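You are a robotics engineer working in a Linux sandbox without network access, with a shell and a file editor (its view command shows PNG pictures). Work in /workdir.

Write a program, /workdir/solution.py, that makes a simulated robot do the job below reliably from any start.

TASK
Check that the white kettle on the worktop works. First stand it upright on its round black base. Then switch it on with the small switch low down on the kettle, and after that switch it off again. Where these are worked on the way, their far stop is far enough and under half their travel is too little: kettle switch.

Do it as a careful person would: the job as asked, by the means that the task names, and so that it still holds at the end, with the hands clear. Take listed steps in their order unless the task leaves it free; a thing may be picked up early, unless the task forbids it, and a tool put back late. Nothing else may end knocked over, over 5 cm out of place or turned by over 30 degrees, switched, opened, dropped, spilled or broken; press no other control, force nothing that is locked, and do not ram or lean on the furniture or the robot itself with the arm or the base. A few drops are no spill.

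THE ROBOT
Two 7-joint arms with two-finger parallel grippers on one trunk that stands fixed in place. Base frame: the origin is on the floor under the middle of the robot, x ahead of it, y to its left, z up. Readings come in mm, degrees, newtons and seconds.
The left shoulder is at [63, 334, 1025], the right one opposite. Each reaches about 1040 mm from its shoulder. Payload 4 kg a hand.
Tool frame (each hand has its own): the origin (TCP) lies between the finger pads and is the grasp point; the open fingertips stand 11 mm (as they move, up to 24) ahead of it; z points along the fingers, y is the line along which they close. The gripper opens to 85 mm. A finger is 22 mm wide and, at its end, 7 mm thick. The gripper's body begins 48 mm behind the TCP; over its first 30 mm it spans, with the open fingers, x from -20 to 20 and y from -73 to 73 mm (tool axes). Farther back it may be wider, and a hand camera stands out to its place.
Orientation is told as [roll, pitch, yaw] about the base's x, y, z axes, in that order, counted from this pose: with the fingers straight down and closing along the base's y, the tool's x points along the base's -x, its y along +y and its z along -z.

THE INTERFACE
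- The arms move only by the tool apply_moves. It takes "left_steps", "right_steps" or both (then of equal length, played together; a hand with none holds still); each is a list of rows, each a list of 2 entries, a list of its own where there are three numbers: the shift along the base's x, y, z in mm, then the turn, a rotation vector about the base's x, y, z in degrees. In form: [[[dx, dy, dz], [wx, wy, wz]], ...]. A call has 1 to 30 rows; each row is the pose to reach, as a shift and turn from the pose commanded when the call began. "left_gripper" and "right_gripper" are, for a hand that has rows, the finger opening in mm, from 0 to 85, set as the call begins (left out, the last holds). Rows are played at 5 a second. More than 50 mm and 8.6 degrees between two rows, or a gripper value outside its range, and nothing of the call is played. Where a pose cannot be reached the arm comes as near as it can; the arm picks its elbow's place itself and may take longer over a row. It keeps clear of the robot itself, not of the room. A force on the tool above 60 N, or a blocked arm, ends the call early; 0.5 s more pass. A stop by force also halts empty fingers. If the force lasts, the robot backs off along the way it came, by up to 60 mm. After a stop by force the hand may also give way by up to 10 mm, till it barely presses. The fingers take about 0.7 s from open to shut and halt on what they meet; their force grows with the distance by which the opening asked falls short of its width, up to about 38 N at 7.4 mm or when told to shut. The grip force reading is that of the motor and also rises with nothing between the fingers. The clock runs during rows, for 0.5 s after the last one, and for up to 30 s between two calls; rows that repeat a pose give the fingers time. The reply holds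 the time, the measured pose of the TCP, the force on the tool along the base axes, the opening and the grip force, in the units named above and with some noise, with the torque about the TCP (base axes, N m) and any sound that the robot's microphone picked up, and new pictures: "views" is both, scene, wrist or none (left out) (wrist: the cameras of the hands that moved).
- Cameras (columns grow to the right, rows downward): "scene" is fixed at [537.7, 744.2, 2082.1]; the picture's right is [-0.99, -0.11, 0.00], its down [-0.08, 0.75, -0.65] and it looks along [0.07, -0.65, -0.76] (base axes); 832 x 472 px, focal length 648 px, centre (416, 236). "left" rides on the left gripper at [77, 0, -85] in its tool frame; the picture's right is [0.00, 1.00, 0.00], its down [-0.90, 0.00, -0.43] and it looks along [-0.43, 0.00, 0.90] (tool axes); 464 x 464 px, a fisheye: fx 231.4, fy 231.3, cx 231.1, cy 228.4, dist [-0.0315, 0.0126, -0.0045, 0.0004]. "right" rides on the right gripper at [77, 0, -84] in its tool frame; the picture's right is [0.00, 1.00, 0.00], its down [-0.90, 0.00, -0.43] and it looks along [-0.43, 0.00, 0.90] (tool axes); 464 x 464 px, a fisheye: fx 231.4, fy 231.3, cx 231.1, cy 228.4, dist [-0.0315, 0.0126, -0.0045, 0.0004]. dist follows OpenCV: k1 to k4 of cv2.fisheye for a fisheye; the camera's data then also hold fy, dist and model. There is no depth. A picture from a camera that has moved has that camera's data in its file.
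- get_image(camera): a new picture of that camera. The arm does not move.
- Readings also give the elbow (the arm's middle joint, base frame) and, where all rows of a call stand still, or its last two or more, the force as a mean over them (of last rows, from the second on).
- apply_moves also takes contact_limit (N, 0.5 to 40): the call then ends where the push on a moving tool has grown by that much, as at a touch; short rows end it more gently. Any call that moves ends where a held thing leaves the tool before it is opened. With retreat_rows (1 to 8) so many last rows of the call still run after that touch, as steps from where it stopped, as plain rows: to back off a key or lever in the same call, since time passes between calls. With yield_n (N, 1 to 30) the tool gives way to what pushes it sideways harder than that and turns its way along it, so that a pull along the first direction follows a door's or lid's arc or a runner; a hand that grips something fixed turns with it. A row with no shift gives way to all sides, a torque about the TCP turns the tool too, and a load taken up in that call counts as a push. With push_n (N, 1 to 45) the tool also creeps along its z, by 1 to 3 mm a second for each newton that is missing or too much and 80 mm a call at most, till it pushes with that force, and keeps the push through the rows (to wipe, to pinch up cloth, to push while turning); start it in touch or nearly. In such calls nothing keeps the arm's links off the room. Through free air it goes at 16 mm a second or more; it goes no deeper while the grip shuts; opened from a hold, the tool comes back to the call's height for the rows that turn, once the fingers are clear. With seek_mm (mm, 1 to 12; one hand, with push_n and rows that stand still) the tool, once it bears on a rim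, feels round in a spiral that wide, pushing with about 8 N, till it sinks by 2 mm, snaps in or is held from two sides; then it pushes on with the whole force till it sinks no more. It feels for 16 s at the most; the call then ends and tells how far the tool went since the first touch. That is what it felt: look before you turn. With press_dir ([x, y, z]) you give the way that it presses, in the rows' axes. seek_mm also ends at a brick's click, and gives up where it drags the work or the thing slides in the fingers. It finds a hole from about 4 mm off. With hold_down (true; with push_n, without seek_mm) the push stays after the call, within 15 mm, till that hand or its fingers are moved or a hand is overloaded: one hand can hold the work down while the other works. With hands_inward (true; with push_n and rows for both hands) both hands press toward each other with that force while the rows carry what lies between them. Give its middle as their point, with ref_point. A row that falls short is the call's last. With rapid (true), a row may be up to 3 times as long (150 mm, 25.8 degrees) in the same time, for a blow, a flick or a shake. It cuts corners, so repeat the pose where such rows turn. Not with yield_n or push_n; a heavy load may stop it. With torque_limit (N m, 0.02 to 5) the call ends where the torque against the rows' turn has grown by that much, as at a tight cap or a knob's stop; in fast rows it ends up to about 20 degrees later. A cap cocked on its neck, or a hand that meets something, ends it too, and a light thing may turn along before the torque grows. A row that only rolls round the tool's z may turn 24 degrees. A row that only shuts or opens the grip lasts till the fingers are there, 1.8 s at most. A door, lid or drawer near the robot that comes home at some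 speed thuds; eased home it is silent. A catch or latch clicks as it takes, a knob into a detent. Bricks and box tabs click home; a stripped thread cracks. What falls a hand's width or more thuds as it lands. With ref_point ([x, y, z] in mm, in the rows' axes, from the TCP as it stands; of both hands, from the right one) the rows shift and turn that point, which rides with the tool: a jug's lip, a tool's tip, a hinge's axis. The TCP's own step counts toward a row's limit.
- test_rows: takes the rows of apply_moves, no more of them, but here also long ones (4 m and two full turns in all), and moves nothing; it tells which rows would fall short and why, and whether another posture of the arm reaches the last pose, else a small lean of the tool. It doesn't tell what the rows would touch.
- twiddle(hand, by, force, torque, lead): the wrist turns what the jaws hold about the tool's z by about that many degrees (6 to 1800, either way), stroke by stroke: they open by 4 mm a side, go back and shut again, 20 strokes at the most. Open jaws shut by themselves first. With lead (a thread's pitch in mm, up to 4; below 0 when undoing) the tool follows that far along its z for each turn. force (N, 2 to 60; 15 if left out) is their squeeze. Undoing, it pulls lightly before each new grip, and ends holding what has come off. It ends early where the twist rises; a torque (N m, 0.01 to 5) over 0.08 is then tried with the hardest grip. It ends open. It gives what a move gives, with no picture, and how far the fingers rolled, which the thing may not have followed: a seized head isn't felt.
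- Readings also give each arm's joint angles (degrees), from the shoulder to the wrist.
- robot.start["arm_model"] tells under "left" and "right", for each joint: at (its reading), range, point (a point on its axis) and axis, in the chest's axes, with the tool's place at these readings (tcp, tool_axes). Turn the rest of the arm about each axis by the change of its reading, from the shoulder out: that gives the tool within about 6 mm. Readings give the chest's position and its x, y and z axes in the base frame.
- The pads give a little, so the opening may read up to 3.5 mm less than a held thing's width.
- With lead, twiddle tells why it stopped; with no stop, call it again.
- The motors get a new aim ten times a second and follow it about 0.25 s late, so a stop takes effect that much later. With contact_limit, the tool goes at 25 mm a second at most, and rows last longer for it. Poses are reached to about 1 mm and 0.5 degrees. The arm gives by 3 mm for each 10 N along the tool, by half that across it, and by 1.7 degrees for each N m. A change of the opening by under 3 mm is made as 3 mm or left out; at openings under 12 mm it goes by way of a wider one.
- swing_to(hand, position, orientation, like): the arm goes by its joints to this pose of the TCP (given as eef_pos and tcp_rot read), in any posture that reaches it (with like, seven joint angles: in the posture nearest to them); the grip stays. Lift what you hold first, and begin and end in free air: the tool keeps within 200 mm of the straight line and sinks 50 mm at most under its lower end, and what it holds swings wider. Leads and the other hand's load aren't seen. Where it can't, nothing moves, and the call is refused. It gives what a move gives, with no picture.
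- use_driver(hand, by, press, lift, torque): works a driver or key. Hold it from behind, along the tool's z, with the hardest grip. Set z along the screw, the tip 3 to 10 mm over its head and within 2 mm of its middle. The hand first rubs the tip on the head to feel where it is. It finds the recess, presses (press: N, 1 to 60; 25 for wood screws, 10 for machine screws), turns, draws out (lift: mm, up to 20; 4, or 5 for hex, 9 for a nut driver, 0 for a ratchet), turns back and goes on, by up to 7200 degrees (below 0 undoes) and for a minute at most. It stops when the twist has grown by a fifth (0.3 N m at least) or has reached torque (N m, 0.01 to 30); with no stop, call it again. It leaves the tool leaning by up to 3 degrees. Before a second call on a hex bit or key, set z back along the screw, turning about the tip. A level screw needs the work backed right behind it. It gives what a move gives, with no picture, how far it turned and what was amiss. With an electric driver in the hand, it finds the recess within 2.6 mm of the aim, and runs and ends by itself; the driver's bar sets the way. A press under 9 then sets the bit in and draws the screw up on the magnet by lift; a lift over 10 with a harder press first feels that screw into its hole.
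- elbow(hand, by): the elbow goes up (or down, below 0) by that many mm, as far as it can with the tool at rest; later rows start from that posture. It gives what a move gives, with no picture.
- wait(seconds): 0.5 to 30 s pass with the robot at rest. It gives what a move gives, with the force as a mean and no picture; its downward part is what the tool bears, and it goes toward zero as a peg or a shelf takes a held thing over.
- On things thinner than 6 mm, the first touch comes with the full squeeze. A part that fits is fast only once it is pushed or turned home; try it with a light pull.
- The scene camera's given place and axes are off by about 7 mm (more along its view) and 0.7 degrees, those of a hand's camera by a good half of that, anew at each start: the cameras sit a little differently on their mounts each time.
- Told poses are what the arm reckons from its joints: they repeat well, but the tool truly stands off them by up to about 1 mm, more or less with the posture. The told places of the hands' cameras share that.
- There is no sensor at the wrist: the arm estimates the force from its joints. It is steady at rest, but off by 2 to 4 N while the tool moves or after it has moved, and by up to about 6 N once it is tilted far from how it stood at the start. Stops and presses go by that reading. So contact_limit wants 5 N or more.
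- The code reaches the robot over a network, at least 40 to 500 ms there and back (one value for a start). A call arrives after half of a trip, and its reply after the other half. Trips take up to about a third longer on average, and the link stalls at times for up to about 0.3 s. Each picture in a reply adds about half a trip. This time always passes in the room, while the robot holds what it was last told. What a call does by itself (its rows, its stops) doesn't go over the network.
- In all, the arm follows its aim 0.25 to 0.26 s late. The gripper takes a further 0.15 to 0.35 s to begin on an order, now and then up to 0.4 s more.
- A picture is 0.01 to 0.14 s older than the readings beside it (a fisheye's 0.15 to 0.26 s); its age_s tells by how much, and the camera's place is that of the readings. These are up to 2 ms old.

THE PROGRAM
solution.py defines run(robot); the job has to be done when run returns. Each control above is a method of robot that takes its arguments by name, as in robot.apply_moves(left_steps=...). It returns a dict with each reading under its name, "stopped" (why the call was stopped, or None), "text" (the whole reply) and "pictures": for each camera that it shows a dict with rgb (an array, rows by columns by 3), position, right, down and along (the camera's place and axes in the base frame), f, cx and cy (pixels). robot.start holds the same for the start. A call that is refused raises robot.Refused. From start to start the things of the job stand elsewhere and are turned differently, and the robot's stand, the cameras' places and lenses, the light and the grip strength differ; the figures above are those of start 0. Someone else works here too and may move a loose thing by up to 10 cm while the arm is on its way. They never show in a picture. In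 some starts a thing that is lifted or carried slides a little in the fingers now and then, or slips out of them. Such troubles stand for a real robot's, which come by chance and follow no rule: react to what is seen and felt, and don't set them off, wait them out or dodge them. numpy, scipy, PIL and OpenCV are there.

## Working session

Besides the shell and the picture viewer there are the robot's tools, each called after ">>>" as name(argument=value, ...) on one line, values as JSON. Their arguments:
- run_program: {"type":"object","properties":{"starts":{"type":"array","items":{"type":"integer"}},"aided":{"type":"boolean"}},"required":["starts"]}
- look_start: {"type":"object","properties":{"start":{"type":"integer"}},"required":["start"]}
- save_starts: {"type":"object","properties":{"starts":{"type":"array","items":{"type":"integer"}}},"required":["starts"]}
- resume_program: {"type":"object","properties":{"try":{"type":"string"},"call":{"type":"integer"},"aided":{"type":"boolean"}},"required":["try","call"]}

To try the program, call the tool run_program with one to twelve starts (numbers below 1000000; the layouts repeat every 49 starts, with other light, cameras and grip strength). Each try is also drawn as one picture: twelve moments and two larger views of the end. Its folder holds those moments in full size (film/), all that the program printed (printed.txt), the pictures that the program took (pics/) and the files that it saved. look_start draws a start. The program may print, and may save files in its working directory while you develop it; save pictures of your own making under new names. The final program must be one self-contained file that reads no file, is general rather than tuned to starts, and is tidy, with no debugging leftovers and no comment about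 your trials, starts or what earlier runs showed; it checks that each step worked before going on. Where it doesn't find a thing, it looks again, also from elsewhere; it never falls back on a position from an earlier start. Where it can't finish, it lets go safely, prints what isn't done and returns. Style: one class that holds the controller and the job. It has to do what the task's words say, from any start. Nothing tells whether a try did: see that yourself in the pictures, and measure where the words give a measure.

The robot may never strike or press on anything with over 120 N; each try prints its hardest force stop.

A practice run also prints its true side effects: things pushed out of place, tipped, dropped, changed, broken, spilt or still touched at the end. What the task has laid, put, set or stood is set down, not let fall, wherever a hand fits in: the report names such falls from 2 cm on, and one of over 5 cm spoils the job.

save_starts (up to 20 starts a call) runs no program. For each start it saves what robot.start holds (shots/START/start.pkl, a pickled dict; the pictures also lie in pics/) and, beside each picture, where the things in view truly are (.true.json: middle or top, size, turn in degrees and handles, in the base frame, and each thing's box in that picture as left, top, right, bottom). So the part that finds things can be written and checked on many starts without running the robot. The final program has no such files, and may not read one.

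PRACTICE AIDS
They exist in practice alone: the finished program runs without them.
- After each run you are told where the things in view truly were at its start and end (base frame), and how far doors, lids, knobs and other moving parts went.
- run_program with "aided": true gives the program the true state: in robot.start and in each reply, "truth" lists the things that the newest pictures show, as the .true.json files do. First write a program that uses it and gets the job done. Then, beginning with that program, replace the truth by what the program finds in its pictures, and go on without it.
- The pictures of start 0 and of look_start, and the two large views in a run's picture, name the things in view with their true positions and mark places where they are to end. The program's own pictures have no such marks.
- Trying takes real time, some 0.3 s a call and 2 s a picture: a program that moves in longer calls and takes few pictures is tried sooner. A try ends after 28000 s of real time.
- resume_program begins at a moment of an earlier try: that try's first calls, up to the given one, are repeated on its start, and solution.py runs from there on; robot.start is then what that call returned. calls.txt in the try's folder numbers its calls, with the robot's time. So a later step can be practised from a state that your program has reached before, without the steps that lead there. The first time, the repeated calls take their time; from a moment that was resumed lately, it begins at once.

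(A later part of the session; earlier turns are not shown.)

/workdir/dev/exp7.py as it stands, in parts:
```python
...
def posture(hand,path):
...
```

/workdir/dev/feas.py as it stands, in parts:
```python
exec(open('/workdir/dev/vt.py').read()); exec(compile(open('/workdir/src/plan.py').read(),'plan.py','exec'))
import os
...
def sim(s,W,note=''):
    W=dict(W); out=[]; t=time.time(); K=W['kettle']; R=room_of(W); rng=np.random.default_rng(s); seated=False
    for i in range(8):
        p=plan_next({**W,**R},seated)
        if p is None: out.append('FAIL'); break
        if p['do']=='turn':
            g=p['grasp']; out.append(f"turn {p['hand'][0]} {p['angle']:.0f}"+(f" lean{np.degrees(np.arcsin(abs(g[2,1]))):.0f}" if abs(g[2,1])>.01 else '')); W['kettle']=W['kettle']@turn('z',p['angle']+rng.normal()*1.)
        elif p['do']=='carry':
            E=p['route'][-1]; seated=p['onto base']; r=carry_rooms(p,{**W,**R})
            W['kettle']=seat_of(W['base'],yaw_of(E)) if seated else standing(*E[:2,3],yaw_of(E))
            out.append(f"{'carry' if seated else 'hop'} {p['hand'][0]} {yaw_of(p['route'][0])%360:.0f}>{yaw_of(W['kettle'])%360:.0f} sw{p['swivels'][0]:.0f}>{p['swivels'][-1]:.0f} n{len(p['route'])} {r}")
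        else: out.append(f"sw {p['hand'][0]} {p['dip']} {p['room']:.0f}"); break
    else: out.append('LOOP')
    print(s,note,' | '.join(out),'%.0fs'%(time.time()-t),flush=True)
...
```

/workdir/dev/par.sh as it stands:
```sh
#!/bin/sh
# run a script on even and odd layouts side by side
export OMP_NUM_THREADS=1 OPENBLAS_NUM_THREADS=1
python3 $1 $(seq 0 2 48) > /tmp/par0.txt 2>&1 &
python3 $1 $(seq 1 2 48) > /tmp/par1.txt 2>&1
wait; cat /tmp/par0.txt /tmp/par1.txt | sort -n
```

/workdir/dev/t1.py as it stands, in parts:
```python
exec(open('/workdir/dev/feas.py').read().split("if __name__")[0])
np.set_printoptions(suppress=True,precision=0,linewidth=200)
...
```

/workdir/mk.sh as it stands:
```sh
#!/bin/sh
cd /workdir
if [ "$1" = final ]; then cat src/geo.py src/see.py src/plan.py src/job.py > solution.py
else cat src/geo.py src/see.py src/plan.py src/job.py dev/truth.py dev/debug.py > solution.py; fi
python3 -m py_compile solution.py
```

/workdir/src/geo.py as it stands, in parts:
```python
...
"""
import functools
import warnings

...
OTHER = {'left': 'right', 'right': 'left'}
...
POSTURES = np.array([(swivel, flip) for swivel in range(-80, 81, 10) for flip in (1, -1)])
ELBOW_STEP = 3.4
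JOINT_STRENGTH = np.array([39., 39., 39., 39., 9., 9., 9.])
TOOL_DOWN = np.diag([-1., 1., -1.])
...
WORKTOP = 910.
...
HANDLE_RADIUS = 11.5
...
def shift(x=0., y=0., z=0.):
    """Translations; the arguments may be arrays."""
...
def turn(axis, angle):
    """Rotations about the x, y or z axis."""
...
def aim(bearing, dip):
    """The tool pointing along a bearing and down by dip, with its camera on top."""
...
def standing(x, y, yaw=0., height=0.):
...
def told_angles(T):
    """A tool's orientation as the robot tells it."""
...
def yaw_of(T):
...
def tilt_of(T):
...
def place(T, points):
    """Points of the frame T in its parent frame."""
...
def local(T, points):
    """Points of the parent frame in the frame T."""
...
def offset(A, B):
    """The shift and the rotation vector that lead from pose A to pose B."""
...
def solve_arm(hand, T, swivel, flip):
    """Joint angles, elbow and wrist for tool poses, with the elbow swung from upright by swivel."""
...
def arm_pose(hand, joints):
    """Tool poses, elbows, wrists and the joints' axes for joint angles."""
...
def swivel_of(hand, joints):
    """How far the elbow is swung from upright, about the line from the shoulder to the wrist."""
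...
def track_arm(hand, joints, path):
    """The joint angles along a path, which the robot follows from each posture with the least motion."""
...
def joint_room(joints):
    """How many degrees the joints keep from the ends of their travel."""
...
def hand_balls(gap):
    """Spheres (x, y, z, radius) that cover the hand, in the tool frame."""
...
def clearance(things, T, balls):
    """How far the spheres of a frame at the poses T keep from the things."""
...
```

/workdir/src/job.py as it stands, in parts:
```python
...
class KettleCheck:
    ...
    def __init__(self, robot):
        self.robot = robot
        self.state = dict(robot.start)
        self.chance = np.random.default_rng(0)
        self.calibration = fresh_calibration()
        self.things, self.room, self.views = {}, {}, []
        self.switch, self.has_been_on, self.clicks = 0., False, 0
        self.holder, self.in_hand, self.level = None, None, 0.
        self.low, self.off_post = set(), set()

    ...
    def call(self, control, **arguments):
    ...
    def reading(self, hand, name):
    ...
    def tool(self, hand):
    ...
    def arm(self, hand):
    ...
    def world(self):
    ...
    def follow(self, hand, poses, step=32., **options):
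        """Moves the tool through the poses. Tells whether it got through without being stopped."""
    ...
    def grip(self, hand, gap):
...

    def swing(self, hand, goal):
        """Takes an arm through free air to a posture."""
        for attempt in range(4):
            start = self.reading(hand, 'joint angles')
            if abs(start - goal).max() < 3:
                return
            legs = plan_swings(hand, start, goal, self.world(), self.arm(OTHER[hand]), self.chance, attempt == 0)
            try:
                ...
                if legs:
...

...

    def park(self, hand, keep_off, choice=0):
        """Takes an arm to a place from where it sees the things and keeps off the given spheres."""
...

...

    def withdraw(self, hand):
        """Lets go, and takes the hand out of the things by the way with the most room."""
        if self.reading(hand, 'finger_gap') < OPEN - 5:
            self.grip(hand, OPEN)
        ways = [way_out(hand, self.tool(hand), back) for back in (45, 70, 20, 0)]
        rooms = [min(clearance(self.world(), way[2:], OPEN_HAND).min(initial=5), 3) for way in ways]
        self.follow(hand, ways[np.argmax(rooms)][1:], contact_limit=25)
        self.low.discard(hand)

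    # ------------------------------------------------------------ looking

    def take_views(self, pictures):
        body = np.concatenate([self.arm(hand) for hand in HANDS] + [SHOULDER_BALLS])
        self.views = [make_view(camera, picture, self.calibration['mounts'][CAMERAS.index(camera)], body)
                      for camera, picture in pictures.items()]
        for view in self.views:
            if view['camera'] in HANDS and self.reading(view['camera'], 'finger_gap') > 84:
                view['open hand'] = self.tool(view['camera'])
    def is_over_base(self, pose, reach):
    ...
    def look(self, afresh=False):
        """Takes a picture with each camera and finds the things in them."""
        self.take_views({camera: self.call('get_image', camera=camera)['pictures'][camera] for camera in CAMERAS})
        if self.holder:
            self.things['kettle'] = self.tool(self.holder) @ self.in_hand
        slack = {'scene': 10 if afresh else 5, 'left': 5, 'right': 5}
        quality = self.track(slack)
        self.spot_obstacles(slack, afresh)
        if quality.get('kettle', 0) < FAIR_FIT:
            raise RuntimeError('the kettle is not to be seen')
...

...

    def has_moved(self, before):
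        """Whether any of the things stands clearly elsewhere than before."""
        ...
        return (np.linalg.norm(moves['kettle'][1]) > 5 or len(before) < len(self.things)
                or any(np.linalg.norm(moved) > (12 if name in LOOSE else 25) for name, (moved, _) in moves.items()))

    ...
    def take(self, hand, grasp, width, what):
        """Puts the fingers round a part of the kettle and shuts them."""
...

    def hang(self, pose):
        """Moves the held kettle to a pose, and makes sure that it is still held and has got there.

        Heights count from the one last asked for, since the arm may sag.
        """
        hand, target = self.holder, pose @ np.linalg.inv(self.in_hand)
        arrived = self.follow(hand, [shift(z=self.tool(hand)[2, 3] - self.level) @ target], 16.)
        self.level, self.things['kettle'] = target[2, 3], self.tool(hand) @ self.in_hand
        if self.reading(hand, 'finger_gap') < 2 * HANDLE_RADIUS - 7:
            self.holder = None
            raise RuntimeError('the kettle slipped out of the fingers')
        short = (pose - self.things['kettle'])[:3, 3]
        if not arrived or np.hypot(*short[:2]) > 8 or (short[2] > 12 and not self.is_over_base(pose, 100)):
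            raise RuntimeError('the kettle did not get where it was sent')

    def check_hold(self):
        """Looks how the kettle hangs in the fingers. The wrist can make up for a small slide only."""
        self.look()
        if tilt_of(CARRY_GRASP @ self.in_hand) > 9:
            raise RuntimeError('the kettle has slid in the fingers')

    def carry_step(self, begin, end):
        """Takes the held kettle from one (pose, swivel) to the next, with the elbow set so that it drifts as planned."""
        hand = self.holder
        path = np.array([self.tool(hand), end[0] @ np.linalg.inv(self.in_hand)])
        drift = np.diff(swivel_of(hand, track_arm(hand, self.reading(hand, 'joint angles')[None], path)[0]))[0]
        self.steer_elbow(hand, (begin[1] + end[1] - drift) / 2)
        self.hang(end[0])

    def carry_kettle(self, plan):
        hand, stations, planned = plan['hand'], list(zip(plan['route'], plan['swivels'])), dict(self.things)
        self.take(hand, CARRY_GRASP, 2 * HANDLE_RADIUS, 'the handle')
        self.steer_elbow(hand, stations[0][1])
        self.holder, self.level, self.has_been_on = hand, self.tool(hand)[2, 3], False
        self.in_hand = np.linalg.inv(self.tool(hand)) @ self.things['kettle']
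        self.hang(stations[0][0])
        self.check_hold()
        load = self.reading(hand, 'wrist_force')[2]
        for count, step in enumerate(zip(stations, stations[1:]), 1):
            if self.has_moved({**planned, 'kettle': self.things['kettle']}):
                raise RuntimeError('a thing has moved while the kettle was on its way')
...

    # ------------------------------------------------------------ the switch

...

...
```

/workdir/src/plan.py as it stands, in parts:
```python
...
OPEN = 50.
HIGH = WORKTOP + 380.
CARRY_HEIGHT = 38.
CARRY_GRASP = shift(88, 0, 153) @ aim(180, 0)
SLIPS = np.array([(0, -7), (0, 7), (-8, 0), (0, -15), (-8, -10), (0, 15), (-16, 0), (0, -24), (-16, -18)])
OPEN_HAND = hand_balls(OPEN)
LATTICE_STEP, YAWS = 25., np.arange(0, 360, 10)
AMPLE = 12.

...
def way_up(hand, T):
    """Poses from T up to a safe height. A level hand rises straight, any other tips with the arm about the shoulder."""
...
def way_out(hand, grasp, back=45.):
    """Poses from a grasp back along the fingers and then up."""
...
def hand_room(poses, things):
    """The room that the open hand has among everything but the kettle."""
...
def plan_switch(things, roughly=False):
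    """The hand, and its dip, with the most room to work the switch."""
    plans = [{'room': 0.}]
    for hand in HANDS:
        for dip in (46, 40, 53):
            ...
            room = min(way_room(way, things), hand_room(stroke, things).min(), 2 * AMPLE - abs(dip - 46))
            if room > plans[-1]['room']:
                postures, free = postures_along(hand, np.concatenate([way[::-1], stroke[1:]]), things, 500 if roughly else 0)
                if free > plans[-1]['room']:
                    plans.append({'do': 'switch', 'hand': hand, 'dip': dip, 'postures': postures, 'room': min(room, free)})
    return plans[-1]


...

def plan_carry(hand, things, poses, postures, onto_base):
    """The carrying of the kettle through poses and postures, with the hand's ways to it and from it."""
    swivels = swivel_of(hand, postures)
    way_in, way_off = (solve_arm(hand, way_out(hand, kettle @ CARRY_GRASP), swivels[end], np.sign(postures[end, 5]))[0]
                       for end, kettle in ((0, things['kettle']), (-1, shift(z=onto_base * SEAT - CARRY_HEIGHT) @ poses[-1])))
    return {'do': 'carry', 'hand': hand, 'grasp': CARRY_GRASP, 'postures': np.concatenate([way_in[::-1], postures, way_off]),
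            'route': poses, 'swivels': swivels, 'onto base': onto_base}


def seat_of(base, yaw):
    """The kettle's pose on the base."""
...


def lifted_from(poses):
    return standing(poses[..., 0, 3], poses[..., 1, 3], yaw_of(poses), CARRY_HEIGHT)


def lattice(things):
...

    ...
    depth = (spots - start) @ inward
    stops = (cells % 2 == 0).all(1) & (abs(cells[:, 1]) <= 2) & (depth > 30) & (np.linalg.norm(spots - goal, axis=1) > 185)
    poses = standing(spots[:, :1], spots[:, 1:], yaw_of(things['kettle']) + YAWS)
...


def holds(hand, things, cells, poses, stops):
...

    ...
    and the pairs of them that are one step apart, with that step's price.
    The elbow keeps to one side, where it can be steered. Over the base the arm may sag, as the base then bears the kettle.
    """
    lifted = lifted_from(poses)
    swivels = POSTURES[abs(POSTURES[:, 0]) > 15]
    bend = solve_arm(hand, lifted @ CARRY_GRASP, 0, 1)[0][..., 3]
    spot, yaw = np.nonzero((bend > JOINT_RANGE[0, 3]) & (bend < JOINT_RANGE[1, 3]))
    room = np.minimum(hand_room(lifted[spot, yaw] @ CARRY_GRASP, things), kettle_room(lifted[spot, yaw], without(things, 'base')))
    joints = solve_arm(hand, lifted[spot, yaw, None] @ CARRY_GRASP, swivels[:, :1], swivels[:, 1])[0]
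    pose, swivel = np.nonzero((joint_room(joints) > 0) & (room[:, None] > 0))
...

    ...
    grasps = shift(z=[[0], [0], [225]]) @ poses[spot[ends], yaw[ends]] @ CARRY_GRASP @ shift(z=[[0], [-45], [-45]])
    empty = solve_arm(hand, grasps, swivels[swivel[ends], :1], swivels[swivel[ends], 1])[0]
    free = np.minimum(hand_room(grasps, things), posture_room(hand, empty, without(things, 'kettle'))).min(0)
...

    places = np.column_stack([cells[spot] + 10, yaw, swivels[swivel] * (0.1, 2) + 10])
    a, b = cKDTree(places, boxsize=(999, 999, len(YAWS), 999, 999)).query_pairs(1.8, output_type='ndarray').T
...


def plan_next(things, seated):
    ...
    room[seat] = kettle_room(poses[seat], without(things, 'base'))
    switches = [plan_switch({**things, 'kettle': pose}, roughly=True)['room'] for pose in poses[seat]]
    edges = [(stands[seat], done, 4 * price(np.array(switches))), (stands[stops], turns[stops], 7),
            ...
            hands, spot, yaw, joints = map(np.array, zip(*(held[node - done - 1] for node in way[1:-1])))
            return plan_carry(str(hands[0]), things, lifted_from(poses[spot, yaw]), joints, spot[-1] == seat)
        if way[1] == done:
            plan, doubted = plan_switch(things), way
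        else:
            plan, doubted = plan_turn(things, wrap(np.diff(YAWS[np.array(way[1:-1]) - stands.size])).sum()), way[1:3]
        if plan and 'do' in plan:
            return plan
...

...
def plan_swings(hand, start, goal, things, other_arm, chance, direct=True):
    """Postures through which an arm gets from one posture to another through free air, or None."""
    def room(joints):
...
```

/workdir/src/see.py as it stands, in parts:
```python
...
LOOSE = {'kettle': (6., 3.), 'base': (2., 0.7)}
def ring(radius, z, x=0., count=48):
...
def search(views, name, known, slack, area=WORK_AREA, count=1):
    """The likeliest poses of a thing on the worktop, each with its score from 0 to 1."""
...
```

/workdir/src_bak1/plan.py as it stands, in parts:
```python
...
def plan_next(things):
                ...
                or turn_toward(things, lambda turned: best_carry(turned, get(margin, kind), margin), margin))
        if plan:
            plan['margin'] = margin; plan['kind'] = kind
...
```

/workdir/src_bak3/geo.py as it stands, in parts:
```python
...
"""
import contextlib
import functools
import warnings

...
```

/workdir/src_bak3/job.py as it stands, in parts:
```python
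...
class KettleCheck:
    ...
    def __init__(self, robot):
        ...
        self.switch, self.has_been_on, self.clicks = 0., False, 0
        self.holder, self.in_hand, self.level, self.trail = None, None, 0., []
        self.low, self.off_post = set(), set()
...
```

```bash
cd /workdir && python3 - <<'E'
def sub(fn,pairs):
    s=open(fn).read()
    for a,b in pairs:
        assert s.count(a)==1,(fn,a,s.count(a)); s=s.replace(a,b)
    open(fn,'w').write(s)
def cut(fn,a,b,new):
    s=open(fn).read(); i=s.index(a); k=s.index(b,i); open(fn,'w').write(s[:i]+new+s[k:])
sub('src/geo.py',[("ELBOW_STEP = 3.4\n",""),("import functools\n","import contextlib\nimport functools\n")])
sub('src/plan.py',[
("CARRY_HEIGHT = 38.\nCARRY_GRASP = shift(88, 0, 153) @ aim(180, 0)\n",
 "CARRY_GRASP = shift(87.5, 0, 157.5) @ aim(180, 0)  # The knuckles hold the handle, and the pads shut under its top bar.\nOFF_BASE = 185.\n"),
('''def lifted_from(poses):
    return standing(poses[..., 0, 3], poses[..., 1, 3], yaw_of(poses), CARRY_HEIGHT)
''','''def lifted_from(poses, base):
    """The kettle's poses when it is carried: low over the worktop, but near the base high enough to clear the cord."""
    away = np.linalg.norm((poses - base)[..., :2, 3], axis=-1)
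    return standing(poses[..., 0, 3], poses[..., 1, 3], yaw_of(poses), np.interp(away, (135, 205), (66, 24)))
'''),
("(np.linalg.norm(spots - goal, axis=1) > 185)","(np.linalg.norm(spots - goal, axis=1) > OFF_BASE)"),
("    The elbow keeps to one side, where it can be steered. Over the base","    Over the base"),
("    lifted = lifted_from(poses)\n    swivels = POSTURES[abs(POSTURES[:, 0]) > 15]\n","    lifted = lifted_from(poses, things['base'])\n"),
("swivels[:, :1], swivels[:, 1])[0]","POSTURES[:, :1], POSTURES[:, 1])[0]"),
("swivels[swivel[ends], :1], swivels[swivel[ends], 1])[0]","POSTURES[swivel[ends], :1], POSTURES[swivel[ends], 1])[0]"),
("swivels[swivel] * (0.1, 2)","POSTURES[swivel] * (0.1, 2)"),
("things, lifted_from(poses[spot, yaw]), joints,","things, poses[spot, yaw], joints,"),
("    plans = [{'room': 0.}]\n","    best, most = None, 0.\n"),
("            if room > plans[-1]['room']:\n","            if room > most:\n"),
("""                if free > plans[-1]['room']:
                    plans.append({'do': 'switch', 'hand': hand, 'dip': dip, 'postures': postures, 'room': min(room, free)})
    return plans[-1]""","""                if free > most:
                    best, most = {'do': 'switch', 'hand': hand, 'dip': dip, 'postures': postures}, min(room, free)
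    return best, most"""),
('''"""The hand, and its dip, with the most room to work the switch."""''','''"""The hand, and its dip, with the most room to work the switch, and that room."""'''),
("roughly=True)['room']","roughly=True)[1]"),
("plan, doubted = plan_switch(things), way","plan, doubted = plan_switch(things)[0], way"),
("if plan and 'do' in plan:","if plan:"),
])
cut('src/plan.py','def plan_carry(','def seat_of','''def plan_carry(hand, things, poses, postures, onto_base):
    """The carrying of the kettle over poses and through postures, with the hand's ways to it and from it."""
    swivels, flips = swivel_of(hand, postures), np.sign(postures[:, 5])
    way_in, way_off = (solve_arm(hand, way_out(hand, poses[end] @ CARRY_GRASP), swivels[end], flips[end])[0]
                       for end in (0, -1))
    return {'do': 'carry', 'hand': hand, 'grasp': CARRY_GRASP, 'postures': np.concatenate([way_in[::-1], postures, way_off]),
            'route': lifted_from(poses, things['base']), 'swivels': swivels, 'goal': poses[-1], 'onto base': onto_base}


''')
J='src/job.py'
sub(J,[("self.holder, self.in_hand, self.level = None, None, 0.","self.holder, self.in_hand, self.level, self.trail = None, None, 0., []")])
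cut(J,'    def swing(self','    def park(','''    def swing_to(self, hand, T, joints):
        if self.call('swing_to', hand=hand, position=T[:3, 3].tolist(), orientation=told_angles(T),
                     like=joints.tolist())['stopped']:
            raise RuntimeError(f'the {hand} arm was stopped on its way')

    def swing(self, hand, goal):
        """Takes an arm through free air to a posture."""
        for attempt in range(8):
            start = self.reading(hand, 'joint angles')
            if abs(start - goal).max() < 3:
                return
            legs = plan_swings(hand, start, goal, self.world(), self.arm(OTHER[hand]), self.chance, attempt == 0)
            if legs:
                with contextlib.suppress(self.robot.Refused):
                    for joints in legs:
                        self.swing_to(hand, arm_pose(hand, joints)[0], joints)
                    return
        raise RuntimeError(f'the {hand} arm finds no free way')

    def steer_elbow(self, hand, swivel):
        """Swings the elbow about the resting hand in short steps. The robot keeps it a little more upright than asked."""
        T = self.tool(hand)
        for _ in range(3):
            joints = self.reading(hand, 'joint angles')
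            now = swivel_of(hand, joints)
            like = solve_arm(hand, T, np.clip(swivel, now - 15, now + 15) + 3 * np.sign(swivel), np.sign(joints[5]))[0]
            if abs(swivel - now) < 4.5 or joint_room(like) < 2 or abs(like - joints).max() > 45:
                return
            with contextlib.suppress(self.robot.Refused):
                self.swing_to(hand, T, like)
                self.level = T[2, 3]

''')
cut(J,'    def withdraw(','    # ------------------------------------------------------------ looking','''    def withdraw(self, hand):
        """Lets go, backs the hand off until it is seen to be free of the kettle, and takes it up out of the things."""
        for gap in (OPEN, 85, 85):
            is_open = self.reading(hand, 'finger_gap') > OPEN - 5
            if is_open and clearance(self.world(), way_up(hand, self.tool(hand))[1:], OPEN_HAND).min() > 0:
                break
            self.grip(hand, gap)
            backs = (45, 70, 20)
            ways = [way_out(hand, self.tool(hand), back)[2:] for back in backs]
            back = backs[np.argmax([clearance(self.world(), way, OPEN_HAND).min(initial=3) for way in ways])]
            self.follow(hand, [self.tool(hand) @ shift(z=-back)], 15., contact_limit=20)
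            with contextlib.suppress(RuntimeError):
                self.look()
        self.follow(hand, way_up(hand, self.tool(hand))[1:], contact_limit=25)
        self.low.discard(hand)

''')
sub(J,[('''    def has_moved(self, before):''','''    def has_moved(self, before, slack=12):'''),("> (12 if name in LOOSE else 25)","> (slack if name in LOOSE else 25)")])
cut(J,'    def hang(self','    # ------------------------------------------------------------ the switch','''    def hang(self, pose):
        """Moves the held kettle to a pose, and makes sure that it is still held and has got there.

        Heights count from the one last asked for, since the arm may sag.
        """
        hand, target = self.holder, pose @ np.linalg.inv(self.in_hand)
        arrived = self.follow(hand, [shift(z=self.tool(hand)[2, 3] - self.level) @ target], 16.)
        self.level = (target if arrived else self.tool(hand))[2, 3]
        self.things['kettle'] = self.tool(hand) @ self.in_hand
        if self.reading(hand, 'finger_gap') < 2 * HANDLE_RADIUS - 7:
            self.holder = None
            raise RuntimeError('the kettle slipped out of the fingers')
        short = (pose - self.things['kettle'])[:3, 3]
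        if not arrived or np.hypot(*short[:2]) > 8 or (short[2] > 15 and not self.is_over_base(pose, 100)):
            raise RuntimeError('the kettle did not get where it was sent')

    def check_hold(self, ahead):
        """Looks how the kettle hangs in the fingers. The wrist makes up for a small slide if the poses ahead leave room."""
        self.look()
        slide = tilt_of(CARRY_GRASP @ self.in_hand)
        if slide > 9 or (slide > 3 and hand_room(ahead @ np.linalg.inv(self.in_hand), self.world()).min() < 2):
            raise RuntimeError('the kettle has slid in the fingers')

    def carry_step(self, pose, swivel):
        """Takes the held kettle on to a pose, with the elbow set so that it drifts through that swivel half way."""
        hand = self.holder
        path = np.array([self.tool(hand), pose @ np.linalg.inv(self.in_hand)])
        drift = np.diff(swivel_of(hand, track_arm(hand, self.reading(hand, 'joint angles')[None], path)[0]))[0]
        self.steer_elbow(hand, swivel - drift / 2)
        self.hang(pose)

    def carry_kettle(self, plan):
        hand, poses, swivels, planned = plan['hand'], plan['route'], plan['swivels'], dict(self.things)
        self.steer_elbow(hand, swivels[0])
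        self.take(hand, CARRY_GRASP, 2 * HANDLE_RADIUS, 'the handle')
        self.holder, self.level, self.has_been_on = hand, self.tool(hand)[2, 3], False
        self.in_hand, self.trail = np.linalg.inv(self.tool(hand)) @ self.things['kettle'], [(poses[0], swivels[0])]
        self.hang(poses[0])
        load = self.reading(hand, 'wrist_force')[2]
        for i in range(1, len(poses)):
            if i % 3 == 1 or abs(self.reading(hand, 'wrist_force')[2] - load) > 4:
                self.check_hold(np.array([*poses[i:], plan['goal']]))
            if self.has_moved({**planned, 'kettle': self.things['kettle']}, 30):
                raise RuntimeError('a thing has moved while the kettle was on its way')
            self.carry_step(poses[i], swivels[i - 1:i + 1].mean())
            self.trail.append((poses[i], swivels[i]))
        self.steer_elbow(hand, swivels[-1])
        if plan['onto base']:
            self.centre_kettle(plan['goal'])
        self.set_down()

    def centre_kettle(self, goal):
        """Brings the held kettle level and close over the middle of its base.

        It goes sideways only higher up, as it would drag the base along by the cord.
        """
        for tolerance in (0, 2.5, 3.5, 5, 7):
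            self.check_hold(goal)
            kettle, base = self.things['kettle'], self.things['base']
            close = shift(z=16) @ seat_of(base, yaw_of(goal))
            aside, askew = np.linalg.norm(np.array(offset(kettle, close))[:, :2], axis=1)
            if max(aside, askew) < tolerance:
                return
            if aside > 45:
                break
            for pose in (lifted_from(kettle, base), lifted_from(close, base), close):
                self.hang(pose)
        raise RuntimeError('the kettle does not come to rest over its base')

    def take_back(self):
        """Levels the hand, and takes the kettle back until it is off the base, higher by as much as it droops."""
        for pose, swivel in self.trail[::-1]:
            slid = pose @ CARRY_GRASP @ self.in_hand
            droop = pose[2, 3] - place(slid, KETTLE_FOOT)[:, 2].min()
            self.carry_step(shift(z=max(droop - 10, 0)) @ slid, swivel)
            if not self.is_over_base(pose, OFF_BASE):
                break

    def lower(self, hand, depth):
        self.follow(hand, [shift(z=-depth) @ self.tool(hand)], 3., contact_limit=9)

    def set_down(self):
        """Lowers the held kettle until it stands. One that hangs askew is then rocked upright over its lowest edge."""
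        hand, kettle, self.holder = self.holder, self.things['kettle'], None
        lever = local(kettle, self.tool(hand)[:3, 3]) - KETTLE_FOOT[place(kettle, KETTLE_FOOT)[:, 2].argmin()]
        self.lower(hand, kettle[2, 3] - WORKTOP + 20)
        if tilt_of(kettle) > 5:
            rocked = (turn('z', yaw_of(kettle)) - kettle)[:3, :3] @ lever
            self.follow(hand, [shift(*rocked) @ self.tool(hand)], 4., contact_limit=15)
            self.in_hand = np.linalg.inv(CARRY_GRASP)
        self.things['kettle'] = self.tool(hand) @ self.in_hand

''')
sub(J,[('''        if self.holder:
            self.set_down()
        for hand''','''        if self.holder:
            with contextlib.suppress(RuntimeError):
                self.take_back()
        if self.holder:
            self.set_down()
        for hand''')])
s=open('src/geo.py').read(); open('src/geo.py','w').write(s)
sub('src/plan.py',[("OPEN_HAND = hand_balls(OPEN)\n","OPEN_HAND = hand_balls(OPEN)\nKETTLE_FOOT = ring(77, 0)\n")])
sub('dev/feas.py',[("{p['dip']} {p['room']:.0f}","{p['dip']} {plan_switch({**W,**R})[1]:.0f}")])
E
./mk.sh && dev/par.sh dev/feas.py | sed 's/carry/C/; s/turn/T/g; s/ | /|/g' | cut -c1-130
```

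```text
0  T r -100|C l 181>191 sw-20>50 n22 j14 t13 h19 k17|sw l 46 24 6s
1  T r -96 lean10|T r -70|C l 197>197 sw0>0 n17 j17 t17 h29 k24|sw l 46 24 8s
2  T l 78 lean40|T l 50|C l 172>172 sw-40>-40 n14 j10 t38 h19 k30|sw l 46 24 5s
3  T r -130|T r -40|C l 110>150 sw-80>-80 n23 j14 t31 h24 k30|T l 40|sw l 46 24 10s
4  C l 171>191 sw-40>-40 n12 j25 t27 h14 k26|sw l 46 24 2s
5  T r -80|C l 199>199 sw0>60 n16 j25 t14 h67 k30|sw l 46 24 4s
6  C r 259>199 sw-10>-30 n12 j11 t25 h15 k53|T r 10|sw l 46 24 2s
7  T r -120|C l 165>175 sw-30>-50 n21 j14 t13 h20 k23|sw l 46 19 5s
8  T r -100|C r 162>172 sw-0>-10 n11 j27 t18 h66 k34|sw l 46 20 4s
9  C l 177>187 sw-20>-20 n15 j20 t15 h21 k21|sw l 46 21 2s
10  C r 138>178 sw-20>-40 n13 j9 t9 h51 k23|sw l 46 24 2s
11  T r 40|C l 108>188 sw30>80 n25 j14 t21 h14 k24|sw l 46 23 7s
12  T r -80|C l 191>191 sw-0>40 n13 j32 t14 h58 k35|sw l 46 24 4s
13  T r -100 lean10|C l 196>186 sw0>20 n14 j18 t18 h47 k31|sw l 46 24 4s
14  T l -160|C l 252>252 sw30>30 n21 j4 t28 h46 k34|sw l 46 24 5s
15  T l 30|C l 191>191 sw0>0 n16 j29 t11 h22 k31|sw l 46 24 4s
16  T r -120 lean20|C l 184>184 sw-20>-20 n12 j15 t26 h19 k23|sw l 46 23 4s
17  T r 130 lean40|C r 219>209 sw80>80 n12 j15 t16 h5 k37|sw l 53 10 3s
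18  C l 201>201 sw10>20 n16 j17 t14 h25 k27|sw l 46 24 2s
19  C l 144>184 sw50>50 n8 j12 t25 h11 k46|sw l 46 24 1s
20  T r 160|C l 174>174 sw-20>-20 n16 j15 t13 h23 k32|sw l 46 24 5s
21  T r 108 lean20|C l 110>180 sw40>70 n13 j14 t15 h13 k30|sw l 46 19 4s
22  C l 172>182 sw-30>-30 n14 j19 t15 h12 k29|sw l 46 13 2s
23  T r 120 lean10|C r 230>180 sw-20>-70 n18 j10 t6 h45 k26|T r 50 lean10|sw l 46 24 5s
24  C l 171>191 sw-40>-40 n14 j22 t22 h8 k22|sw l 46 24 2s
25  T l 114 lean40|C l 116>146 sw-80>-80 n16 j14 t21 h19 k32|T l 50|sw l 46 24 5s
26  T r -50|C l 207>207 sw20>20 n12 j25 t24 h6 k15|sw l 46 24 3s
27  T l 110|C l 193>193 sw-10>10 n20 j15 t19 h14 k26|sw l 46 24 5s
28  T r -60|C l 205>205 sw20>30 n13 j10 t17 h57 k36|sw l 46 24 4s
29  T r -50|C l 196>196 sw0>40 n17 j26 t18 h45 k29|sw l 46 24 5s
30  T l 70 lean70|T l 78 lean40|C l 154>194 sw-50>-50 n16 j24 t21 h6 k37|sw l 46 24 6s
31  T l 102 lean10|T l 70|C l 201>201 sw-10>-10 n21 j6 t16 h16 k25|sw l 46 24 9s
32  T r 80|C r 229>189 sw-30>-70 n15 j10 t10 h49 k35|sw l 46 17 4s
33  T l 90|C l 188>188 sw0>70 n15 j21 t10 h47 k40|sw l 53 17 4s
34  T r 20|C r 238>188 sw-20>-80 n19 j14 t-6 h39 k27|T r 40 lean10|sw l 46 24 5s
35  T r 108|C l 120>180 sw30>60 n19 j7 t27 h14 k33|sw l 46 23 6s
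36  C r 157>197 sw10>40 n13 j21 t21 h10 k35|sw l 53 9 2s
37  T r -84 lean50|T r -50|C l 192>192 sw0>0 n9 j38 t23 h27 k36|sw l 53 15 4s
38  T r -90|C l 190>200 sw-10>40 n20 j18 t20 h38 k31|sw l 46 24 6s
39  T l 160 lean10|C l 105>185 sw10>50 n22 j13 t10 h11 k26|sw l 46 18 5s
40  T r 160|C l 148>168 sw-40>-40 n15 j7 t31 h32 k26|sw l 46 23 5s
41  T r -96 lean10|T r -60|C l 199>199 sw-0>0 n17 j14 t27 h19 k25|sw l 46 24 7s
42  T l -150 lean10|C l 199>199 sw-10>50 n20 j8 t17 h54 k30|sw l 46 24 5s
43  T l 110 lean10|C l 139>139 sw-80>-80 n16 j41 t76 h46 k26|T l 40|sw l 46 24 3s
44  T l 108 lean10|C l 115>185 sw20>50 n16 j12 t14 h15 k24|sw l 46 24 5s
45  C l 168>168 sw-20>-20 n12 j18 t17 h9 k10|sw l 46 24 2s
46  T r -108|C r 256>236 sw80>80 n15 j12 t38 h12 k33|T r 30 lean40|sw l 46 24 6s
47  T r -90|C l 190>170 sw-20>-40 n20 j11 t20 h17 k20|sw l 46 23 4s
48  C l 152>152 sw-50>-60 n18 j17 t16 h22 k34|T l 40|sw l 46 20 3s
```

>>> run_program(starts=[18,76,93,15,60,34], aided=true)

```text
start 18: the program ran to its end; ended at 170 s after 106 calls; force stops 0; side effects: none; picture: runs/031_start18/film.png
truly, at the start (base frame, mm): kettle middle [614.0, 40.0, 1008.0], turned -159.0 degrees; kettle base top [936.0, 244.0, 927.0], turned 21.0 degrees; kettle switch middle [557.0, 121.0, 932.0], turned to -0.0 degrees (shut 0.0, open 14.0); kettle lid middle [641.0, 49.0, 1109.0], turned to -0.0 degrees (shut 0.0, open 82.0); mug middle [614.0, 221.0, 957.0], turned 161.0 degrees
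truly, at the end (base frame, mm): kettle middle [914.0, 239.0, 1029.0], turned -158.0 degrees; kettle switch middle [852.0, 315.0, 952.0], turned to 0.0 degrees (shut 0.0, open 14.0); kettle lid middle [944.0, 253.0, 1129.0], turned to -0.0 degrees (shut 0.0, open 82.0); mug middle [614.0, 221.0, 957.0], turned 161.0 degrees; kettle base middle [936.0, 244.0, 921.0], turned 111.0 degrees; toaster browning dial middle [719.0, -296.0, 948.0], turned to 100.0 degrees (shut 0.0, open 250.0); tap spout middle [942.0, 718.0, 1182.0], turned to 0.0 degrees (shut 0.0, open 60.0); toaster lever middle [827.0, -263.0, 1036.0], slid to -0.0 (shut 0.0, open 76.0); kettle base cord middle [979.0, 123.0, 962.0]
truly, parts that move: kettle switch turns from 0 (shut) to 14 (open) degrees: -0 at the start, -0 to 14 on the way, 0 at the end; kettle lid turns from 0 (shut) to 82 (open) degrees: -0 at the start, -0 to -0 on the way, -0 at the end; toaster browning dial turns from 0 (shut) to 250 (open) degrees: 100 at the start, 100 to 100 on the way, 100 at the end; toaster lever slides from 0 (shut) to 76 (open) mm: -0 at the start, -0 to -0 on the way, -0 at the end; toaster cancel button slides from 0 (shut) to 2 (open) mm: -0 at the start, -0 to -0 on the way, -0 at the end; top pantry unit drawer slides from 0 (shut) to 475 (open) mm: 0 at the start, 0 to 0 on the way, 0 at the end; tap spout turns from 0 (shut) to 60 (open) degrees: 0 at the start, 0 to 0 on the way, 0 at the end; tap lever turns from 0 (shut) to 40 (open) degrees: -0 at the start, -0 to -0 on the way, -0 at the end
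The kettle stands on its base and has been switched on and off.

start 76: the program ran to its end; ended at 216 s after 145 calls; force stops 0; side effects: none; picture: runs/031_start76/film.png
truly, at the start (base frame, mm): kettle middle [567.0, -111.0, 1008.0], turned 82.0 degrees; kettle base top [898.0, 173.0, 927.0], turned 16.0 degrees; kettle switch middle [666.0, -100.0, 932.0], turned to -0.0 degrees (shut 0.0, open 14.0); kettle lid middle [563.0, -139.0, 1109.0], turned to -0.0 degrees (shut 0.0, open 82.0); toaster cancel button middle [673.0, -274.0, 948.0], slid to -0.0 (shut 0.0, open 2.0); mug middle [618.0, 192.0, 957.0], turned 155.0 degrees; toaster browning dial middle [664.0, -334.0, 948.0], turned to 100.0 degrees (shut 0.0, open 250.0); toaster lever middle [776.0, -314.0, 1036.0], slid to -0.0 (shut 0.0, open 76.0); toaster middle [807.0, -316.0, 1005.0], turned -95.0 degrees
truly, at the end (base frame, mm): kettle middle [870.0, 169.0, 1024.0], turned -169.0 degrees; kettle switch middle [828.0, 259.0, 948.0], turned to 0.0 degrees (shut 0.0, open 14.0); kettle lid middle [898.0, 174.0, 1125.0], turned to -0.0 degrees (shut 0.0, open 82.0); mug middle [618.0, 192.0, 957.0], turned 155.0 degrees; toaster browning dial middle [664.0, -334.0, 948.0], turned to 100.0 degrees (shut 0.0, open 250.0); toaster cancel button middle [673.0, -274.0, 948.0], slid to -0.0 (shut 0.0, open 2.0); toaster lever middle [776.0, -314.0, 1036.0], slid to -0.0 (shut 0.0, open 76.0); kettle base middle [898.0, 173.0, 921.0], turned 106.0 degrees; kettle base cord middle [931.0, 34.0, 974.0]; toaster middle [807.0, -316.0, 1005.0], turned -95.0 degrees; tap spout middle [1000.0, 649.0, 1182.0], turned to 0.0 degrees (shut 0.0, open 60.0)
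truly, parts that move: kettle switch turns from 0 (shut) to 14 (open) degrees: -0 at the start, -0 to 14 on the way, 0 at the end; kettle lid turns from 0 (shut) to 82 (open) degrees: -0 at the start, -0 to -0 on the way, -0 at the end; toaster cancel button slides from 0 (shut) to 2 (open) mm: -0 at the start, -0 to -0 on the way, -0 at the end; toaster browning dial turns from 0 (shut) to 250 (open) degrees: 100 at the start, 100 to 100 on the way, 100 at the end; toaster lever slides from 0 (shut) to 76 (open) mm: -0 at the start, -0 to -0 on the way, -0 at the end; top pantry unit drawer slides from 0 (shut) to 475 (open) mm: 0 at the start, 0 to 0 on the way, 0 at the end; tap spout turns from 0 (shut) to 60 (open) degrees: 0 at the start, 0 to 0 on the way, 0 at the end; tap lever turns from 0 (shut) to 40 (open) degrees: -0 at the start, -0 to -0 on the way, -0 at the end
The kettle stands on its base and has been switched on and off.

start 93: the program ran to its end; ended at 235 s after 150 calls; force stops 0; side effects: none; picture: runs/031_start93/film.png
truly, at the start (base frame, mm): kettle middle [598.0, -1.0, 1008.0], turned 6.0 degrees; kettle base top [847.0, 238.0, 927.0], turned -4.0 degrees; kettle switch middle [632.0, -95.0, 932.0], turned to -0.0 degrees (shut 0.0, open 14.0); kettle lid middle [570.0, -4.0, 1109.0], turned to -0.0 degrees (shut 0.0, open 82.0); mug middle [593.0, 297.0, 957.0], turned 166.0 degrees
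truly, at the end (base frame, mm): kettle middle [814.0, 225.0, 1028.0], turned -171.0 degrees; kettle lid middle [837.0, 222.0, 1130.0], turned to -0.0 degrees (shut 0.0, open 82.0); mug middle [593.0, 297.0, 957.0], turned 166.0 degrees; kettle base middle [852.0, 236.0, 921.0], turned 86.0 degrees; kettle base cord middle [940.0, 193.0, 958.0]; toaster browning dial middle [740.0, -210.0, 948.0], turned to 100.0 degrees (shut 0.0, open 250.0)
truly, parts that move: kettle switch turns from 0 (shut) to 14 (open) degrees: -0 at the start, -0 to 14 on the way, 0 at the end; kettle lid turns from 0 (shut) to 82 (open) degrees: -0 at the start, -0 to -0 on the way, -0 at the end; toaster browning dial turns from 0 (shut) to 250 (open) degrees: 100 at the start, 100 to 100 on the way, 100 at the end; toaster lever slides from 0 (shut) to 76 (open) mm: -0 at the start, -0 to -0 on the way, -0 at the end; top pantry unit drawer slides from 0 (shut) to 475 (open) mm: 0 at the start, 0 to 0 on the way, 0 at the end; tap spout turns from 0 (shut) to 60 (open) degrees: 0 at the start, 0 to 0 on the way, 0 at the end; toaster cancel button slides from 0 (shut) to 2 (open) mm: -0 at the start, -0 to -0 on the way, -0 at the end; second pantry unit drawer slides from 0 (shut) to 475 (open) mm: 0 at the start, 0 to 0 on the way, 0 at the end
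The kettle stands on its base and has been switched on and off.

start 15: the program ran to its end; ended at 474 s after 208 calls; force stops 0; side effects: none; picture: runs/031_start15/film.png
truly, at the start (base frame, mm): kettle middle [569.0, 16.0, 1008.0], turned 162.0 degrees; kettle base top [905.0, 189.0, 927.0], turned -30.0 degrees; kettle switch middle [577.0, 115.0, 932.0], turned to -0.0 degrees (shut 0.0, open 14.0); kettle lid middle [596.0, 7.0, 1109.0], turned to -0.0 degrees (shut 0.0, open 82.0); mug middle [583.0, 213.0, 957.0], turned 158.0 degrees; toaster browning dial middle [656.0, -310.0, 948.0], turned to 100.0 degrees (shut 0.0, open 250.0)
truly, at the end (base frame, mm): kettle middle [869.0, 179.0, 1027.0], turned -170.0 degrees; kettle switch middle [833.0, 273.0, 953.0], turned to 0.0 degrees (shut 0.0, open 14.0); kettle lid middle [889.0, 179.0, 1130.0], turned to -0.0 degrees (shut 0.0, open 82.0); mug middle [583.0, 213.0, 957.0], turned 158.0 degrees; toaster browning dial middle [656.0, -310.0, 948.0], turned to 100.0 degrees (shut 0.0, open 250.0); toaster lever middle [767.0, -284.0, 1036.0], slid to -0.0 (shut 0.0, open 76.0); kettle base middle [905.0, 189.0, 921.0], turned 60.0 degrees; kettle base cord middle [954.0, 102.0, 960.0]; tap spout middle [941.0, 689.0, 1182.0], turned to 0.0 degrees (shut 0.0, open 60.0); toaster middle [798.0, -285.0, 1005.0], turned -92.0 degrees
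truly, parts that move: kettle switch turns from 0 (shut) to 14 (open) degrees: -0 at the start, -0 to 14 on the way, 0 at the end; kettle lid turns from 0 (shut) to 82 (open) degrees: -0 at the start, -0 to -0 on the way, -0 at the end; toaster browning dial turns from 0 (shut) to 250 (open) degrees: 100 at the start, 100 to 100 on the way, 100 at the end; toaster lever slides from 0 (shut) to 76 (open) mm: -0 at the start, -0 to -0 on the way, -0 at the end; top pantry unit drawer slides from 0 (shut) to 475 (open) mm: 0 at the start, 0 to 0 on the way, 0 at the end; toaster cancel button slides from 0 (shut) to 2 (open) mm: -0 at the start, -0 to -0 on the way, -0 at the end; tap spout turns from 0 (shut) to 60 (open) degrees: 0 at the start, 0 to 0 on the way, 0 at the end; tap lever turns from 0 (shut) to 40 (open) degrees: -0 at the start, -0 to -0 on the way, -0 at the end
The kettle stands on its base and has been switched on and off.

start 60: the program ran to its end; ended at 264 s after 178 calls; force stops 0; side effects: none; picture: runs/031_start60/film.png
truly, at the start (base frame, mm): kettle middle [518.0, -211.0, 1008.0], turned 68.0 degrees; kettle base top [962.0, 124.0, 927.0], turned -162.0 degrees; kettle switch middle [617.0, -225.0, 932.0], turned to -0.0 degrees (shut 0.0, open 14.0); kettle lid middle [507.0, -237.0, 1109.0], turned to -0.0 degrees (shut 0.0, open 82.0); mug middle [573.0, 106.0, 957.0], turned 158.0 degrees; toaster cancel button middle [651.0, -358.0, 948.0], slid to -0.0 (shut 0.0, open 2.0); toaster lever middle [756.0, -391.0, 1036.0], slid to -0.0 (shut 0.0, open 76.0)
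truly, at the end (base frame, mm): kettle middle [932.0, 119.0, 1025.0], turned -172.0 degrees; kettle switch middle [898.0, 211.0, 948.0], turned to 0.0 degrees (shut 0.0, open 14.0); kettle lid middle [956.0, 122.0, 1127.0], turned to -0.0 degrees (shut 0.0, open 82.0); tap spout middle [931.0, 581.0, 1182.0], turned to 0.0 degrees (shut 0.0, open 60.0); toaster cancel button middle [651.0, -358.0, 948.0], slid to -0.0 (shut 0.0, open 2.0); toaster lever middle [756.0, -391.0, 1036.0], slid to -0.0 (shut 0.0, open 76.0); toaster browning dial middle [646.0, -417.0, 948.0], turned to 100.0 degrees (shut 0.0, open 250.0); kettle base middle [962.0, 125.0, 922.0], turned -70.0 degrees; mug middle [573.0, 106.0, 957.0], turned 158.0 degrees; toaster middle [787.0, -393.0, 1005.0], turned -92.0 degrees; tap lever middle [1006.0, 519.0, 982.0], turned to -0.0 degrees (shut 0.0, open 40.0)
truly, parts that move: kettle switch turns from 0 (shut) to 14 (open) degrees: -0 at the start, -0 to 14 on the way, 0 at the end; kettle lid turns from 0 (shut) to 82 (open) degrees: -0 at the start, -0 to -0 on the way, -0 at the end; toaster cancel button slides from 0 (shut) to 2 (open) mm: -0 at the start, -0 to -0 on the way, -0 at the end; toaster lever slides from 0 (shut) to 76 (open) mm: -0 at the start, -0 to -0 on the way, -0 at the end; toaster browning dial turns from 0 (shut) to 250 (open) degrees: 100 at the start, 100 to 100 on the way, 100 at the end; top pantry unit drawer slides from 0 (shut) to 475 (open) mm: 0 at the start, 0 to 0 on the way, 0 at the end; tap spout turns from 0 (shut) to 60 (open) degrees: 0 at the start, 0 to 0 on the way, 0 at the end; tap lever turns from 0 (shut) to 40 (open) degrees: -0 at the start, -0 to -0 on the way, -0 at the end
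The kettle stands on its base and has been switched on and off.

start 34: the program ran to its end; ended at 305 s after 187 calls; force stops 0; side effects: none; picture: runs/031_start34/film.png
truly, at the start (base frame, mm): kettle middle [595.0, -54.0, 1008.0], turned -142.0 degrees; kettle base top [1004.0, -44.0, 927.0], turned -137.0 degrees; kettle switch middle [517.0, 8.0, 932.0], turned to -0.0 degrees (shut 0.0, open 14.0); kettle lid middle [617.0, -37.0, 1109.0], turned to -0.0 degrees (shut 0.0, open 82.0); mug middle [655.0, 171.0, 957.0], turned 154.0 degrees; toaster browning dial middle [691.0, -356.0, 948.0], turned to 100.0 degrees (shut 0.0, open 250.0); toaster lever middle [803.0, -337.0, 1036.0], slid to -0.0 (shut 0.0, open 76.0)
truly, at the end (base frame, mm): kettle middle [986.0, -65.0, 1024.0], turned -134.0 degrees; kettle switch middle [900.0, -15.0, 948.0], turned to 0.0 degrees (shut 0.0, open 14.0); kettle lid middle [1006.0, -45.0, 1125.0], turned to -0.0 degrees (shut 0.0, open 82.0); kettle base plug middle [1102.0, -128.0, 1080.0], turned -96.0 degrees; mug middle [655.0, 171.0, 957.0], turned 154.0 degrees; toaster browning dial middle [691.0, -356.0, 948.0], turned to 100.0 degrees (shut 0.0, open 250.0); kettle base middle [1004.0, -44.0, 921.0], turned -47.0 degrees; kettle base cord middle [1112.0, -11.0, 987.0]; toaster lever middle [803.0, -337.0, 1036.0], slid to -0.0 (shut 0.0, open 76.0)
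truly, parts that move: kettle switch turns from 0 (shut) to 14 (open) degrees: -0 at the start, -0 to 14 on the way, 0 at the end; kettle lid turns from 0 (shut) to 82 (open) degrees: -0 at the start, -0 to -0 on the way, -0 at the end; toaster browning dial turns from 0 (shut) to 250 (open) degrees: 100 at the start, 100 to 100 on the way, 100 at the end; toaster lever slides from 0 (shut) to 76 (open) mm: -0 at the start, -0 to -0 on the way, -0 at the end; toaster cancel button slides from 0 (shut) to 2 (open) mm: -0 at the start, -0 to -0 on the way, -0 at the end; top pantry unit drawer slides from 0 (shut) to 475 (open) mm: 0 at the start, 0 to 0 on the way, 0 at the end
Setback: the kettle did not get where it was sent
The kettle stands on its base and has been switched on and off.
```

```bash
cd /workdir && cat > dev/sum.py <<'E'
import sys,glob,re,os
for d in sorted(glob.glob(f'/workdir/runs/{sys.argv[1]}_*'),key=lambda d:int(d.split('start')[1])):
    out=[]; n=int(d.split('start')[1]); ref=0; last=''
    for l in open(d+'/log.txt'):
        w=l.split(); 
        if len(w)<2: continue
        t=w[0].split('.')[0]
        if w[1]=='PLAN': out.append(f"{t} {w[2][0]} {w[3]}"+(' '+w[4] if w[3]=='turn' else ''))
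        elif w[1]=='SETBACK': out.append(t+' !'+' '.join(w[3:]))
        elif w[1]=='MOVED': out.append(t+' MOVED')
        elif w[1]=='REFUSED': ref+=1
        elif w[1].startswith('LOOK'): last=l
        elif 'leant' in l: out.append(t+' '+re.search(r'\w+ leant.*?N',l).group(0))
        elif 'thud' in l: out.append(t+' thud')
        elif 'blocked' in l: out.append(t+' blocked')
    m=re.findall(r'[kb] q[\d.]+ \[(.*?)\] y\S+ t([\d.]+)',last); e=''
    if len(m)==2:
        k,b=([float(v) for v in x[0].split()] for x in m); e=f"off{((k[0]-b[0])**2+(k[1]-b[1])**2)**.5:.0f} z{k[2]-926:.0f} t{m[0][1]}"
    p=open(d+'/printed.txt').read().strip().split('\n')[-1][:40] if os.path.exists(d+'/printed.txt') else ''
    print(f"{n}({n%49})",' | '.join(out),f'ref{ref}' if ref else '',e,'DONE' if p.startswith('The kettle stands') else p)
E
python3 dev/sum.py 031
```

```text
15(15) 19 l turn 30 | 68 l carry | 175 l switch | 216 l switch | 251 l switch | 284 l switch | 318 l carry | 393 l switch ref2 off1 z7 t4.9 DONE
18(18) 12 l carry | 104 l switch  off4 z4 t3.0 DONE
34(34) 12 r turn 20 | 54 r carry | 164 blocked | 164 !the kettle did not get where it was sent | 169 blocked | 198 r turn 40 | 241 l switch ref2 off5 z1 t0.4 DONE
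60(11) 12 r turn 40 | 50 l carry | 201 l switch  off4 z2 t2.1 DONE
76(27) 11 l turn 110 | 54 l carry | 157 l switch ref1 off5 z1 t0.4 DONE
93(44) 10 l turn 108 | 52 l turn 80 | 105 l carry | 180 l switch ref2 off3 z7 t4.8 DONE
```

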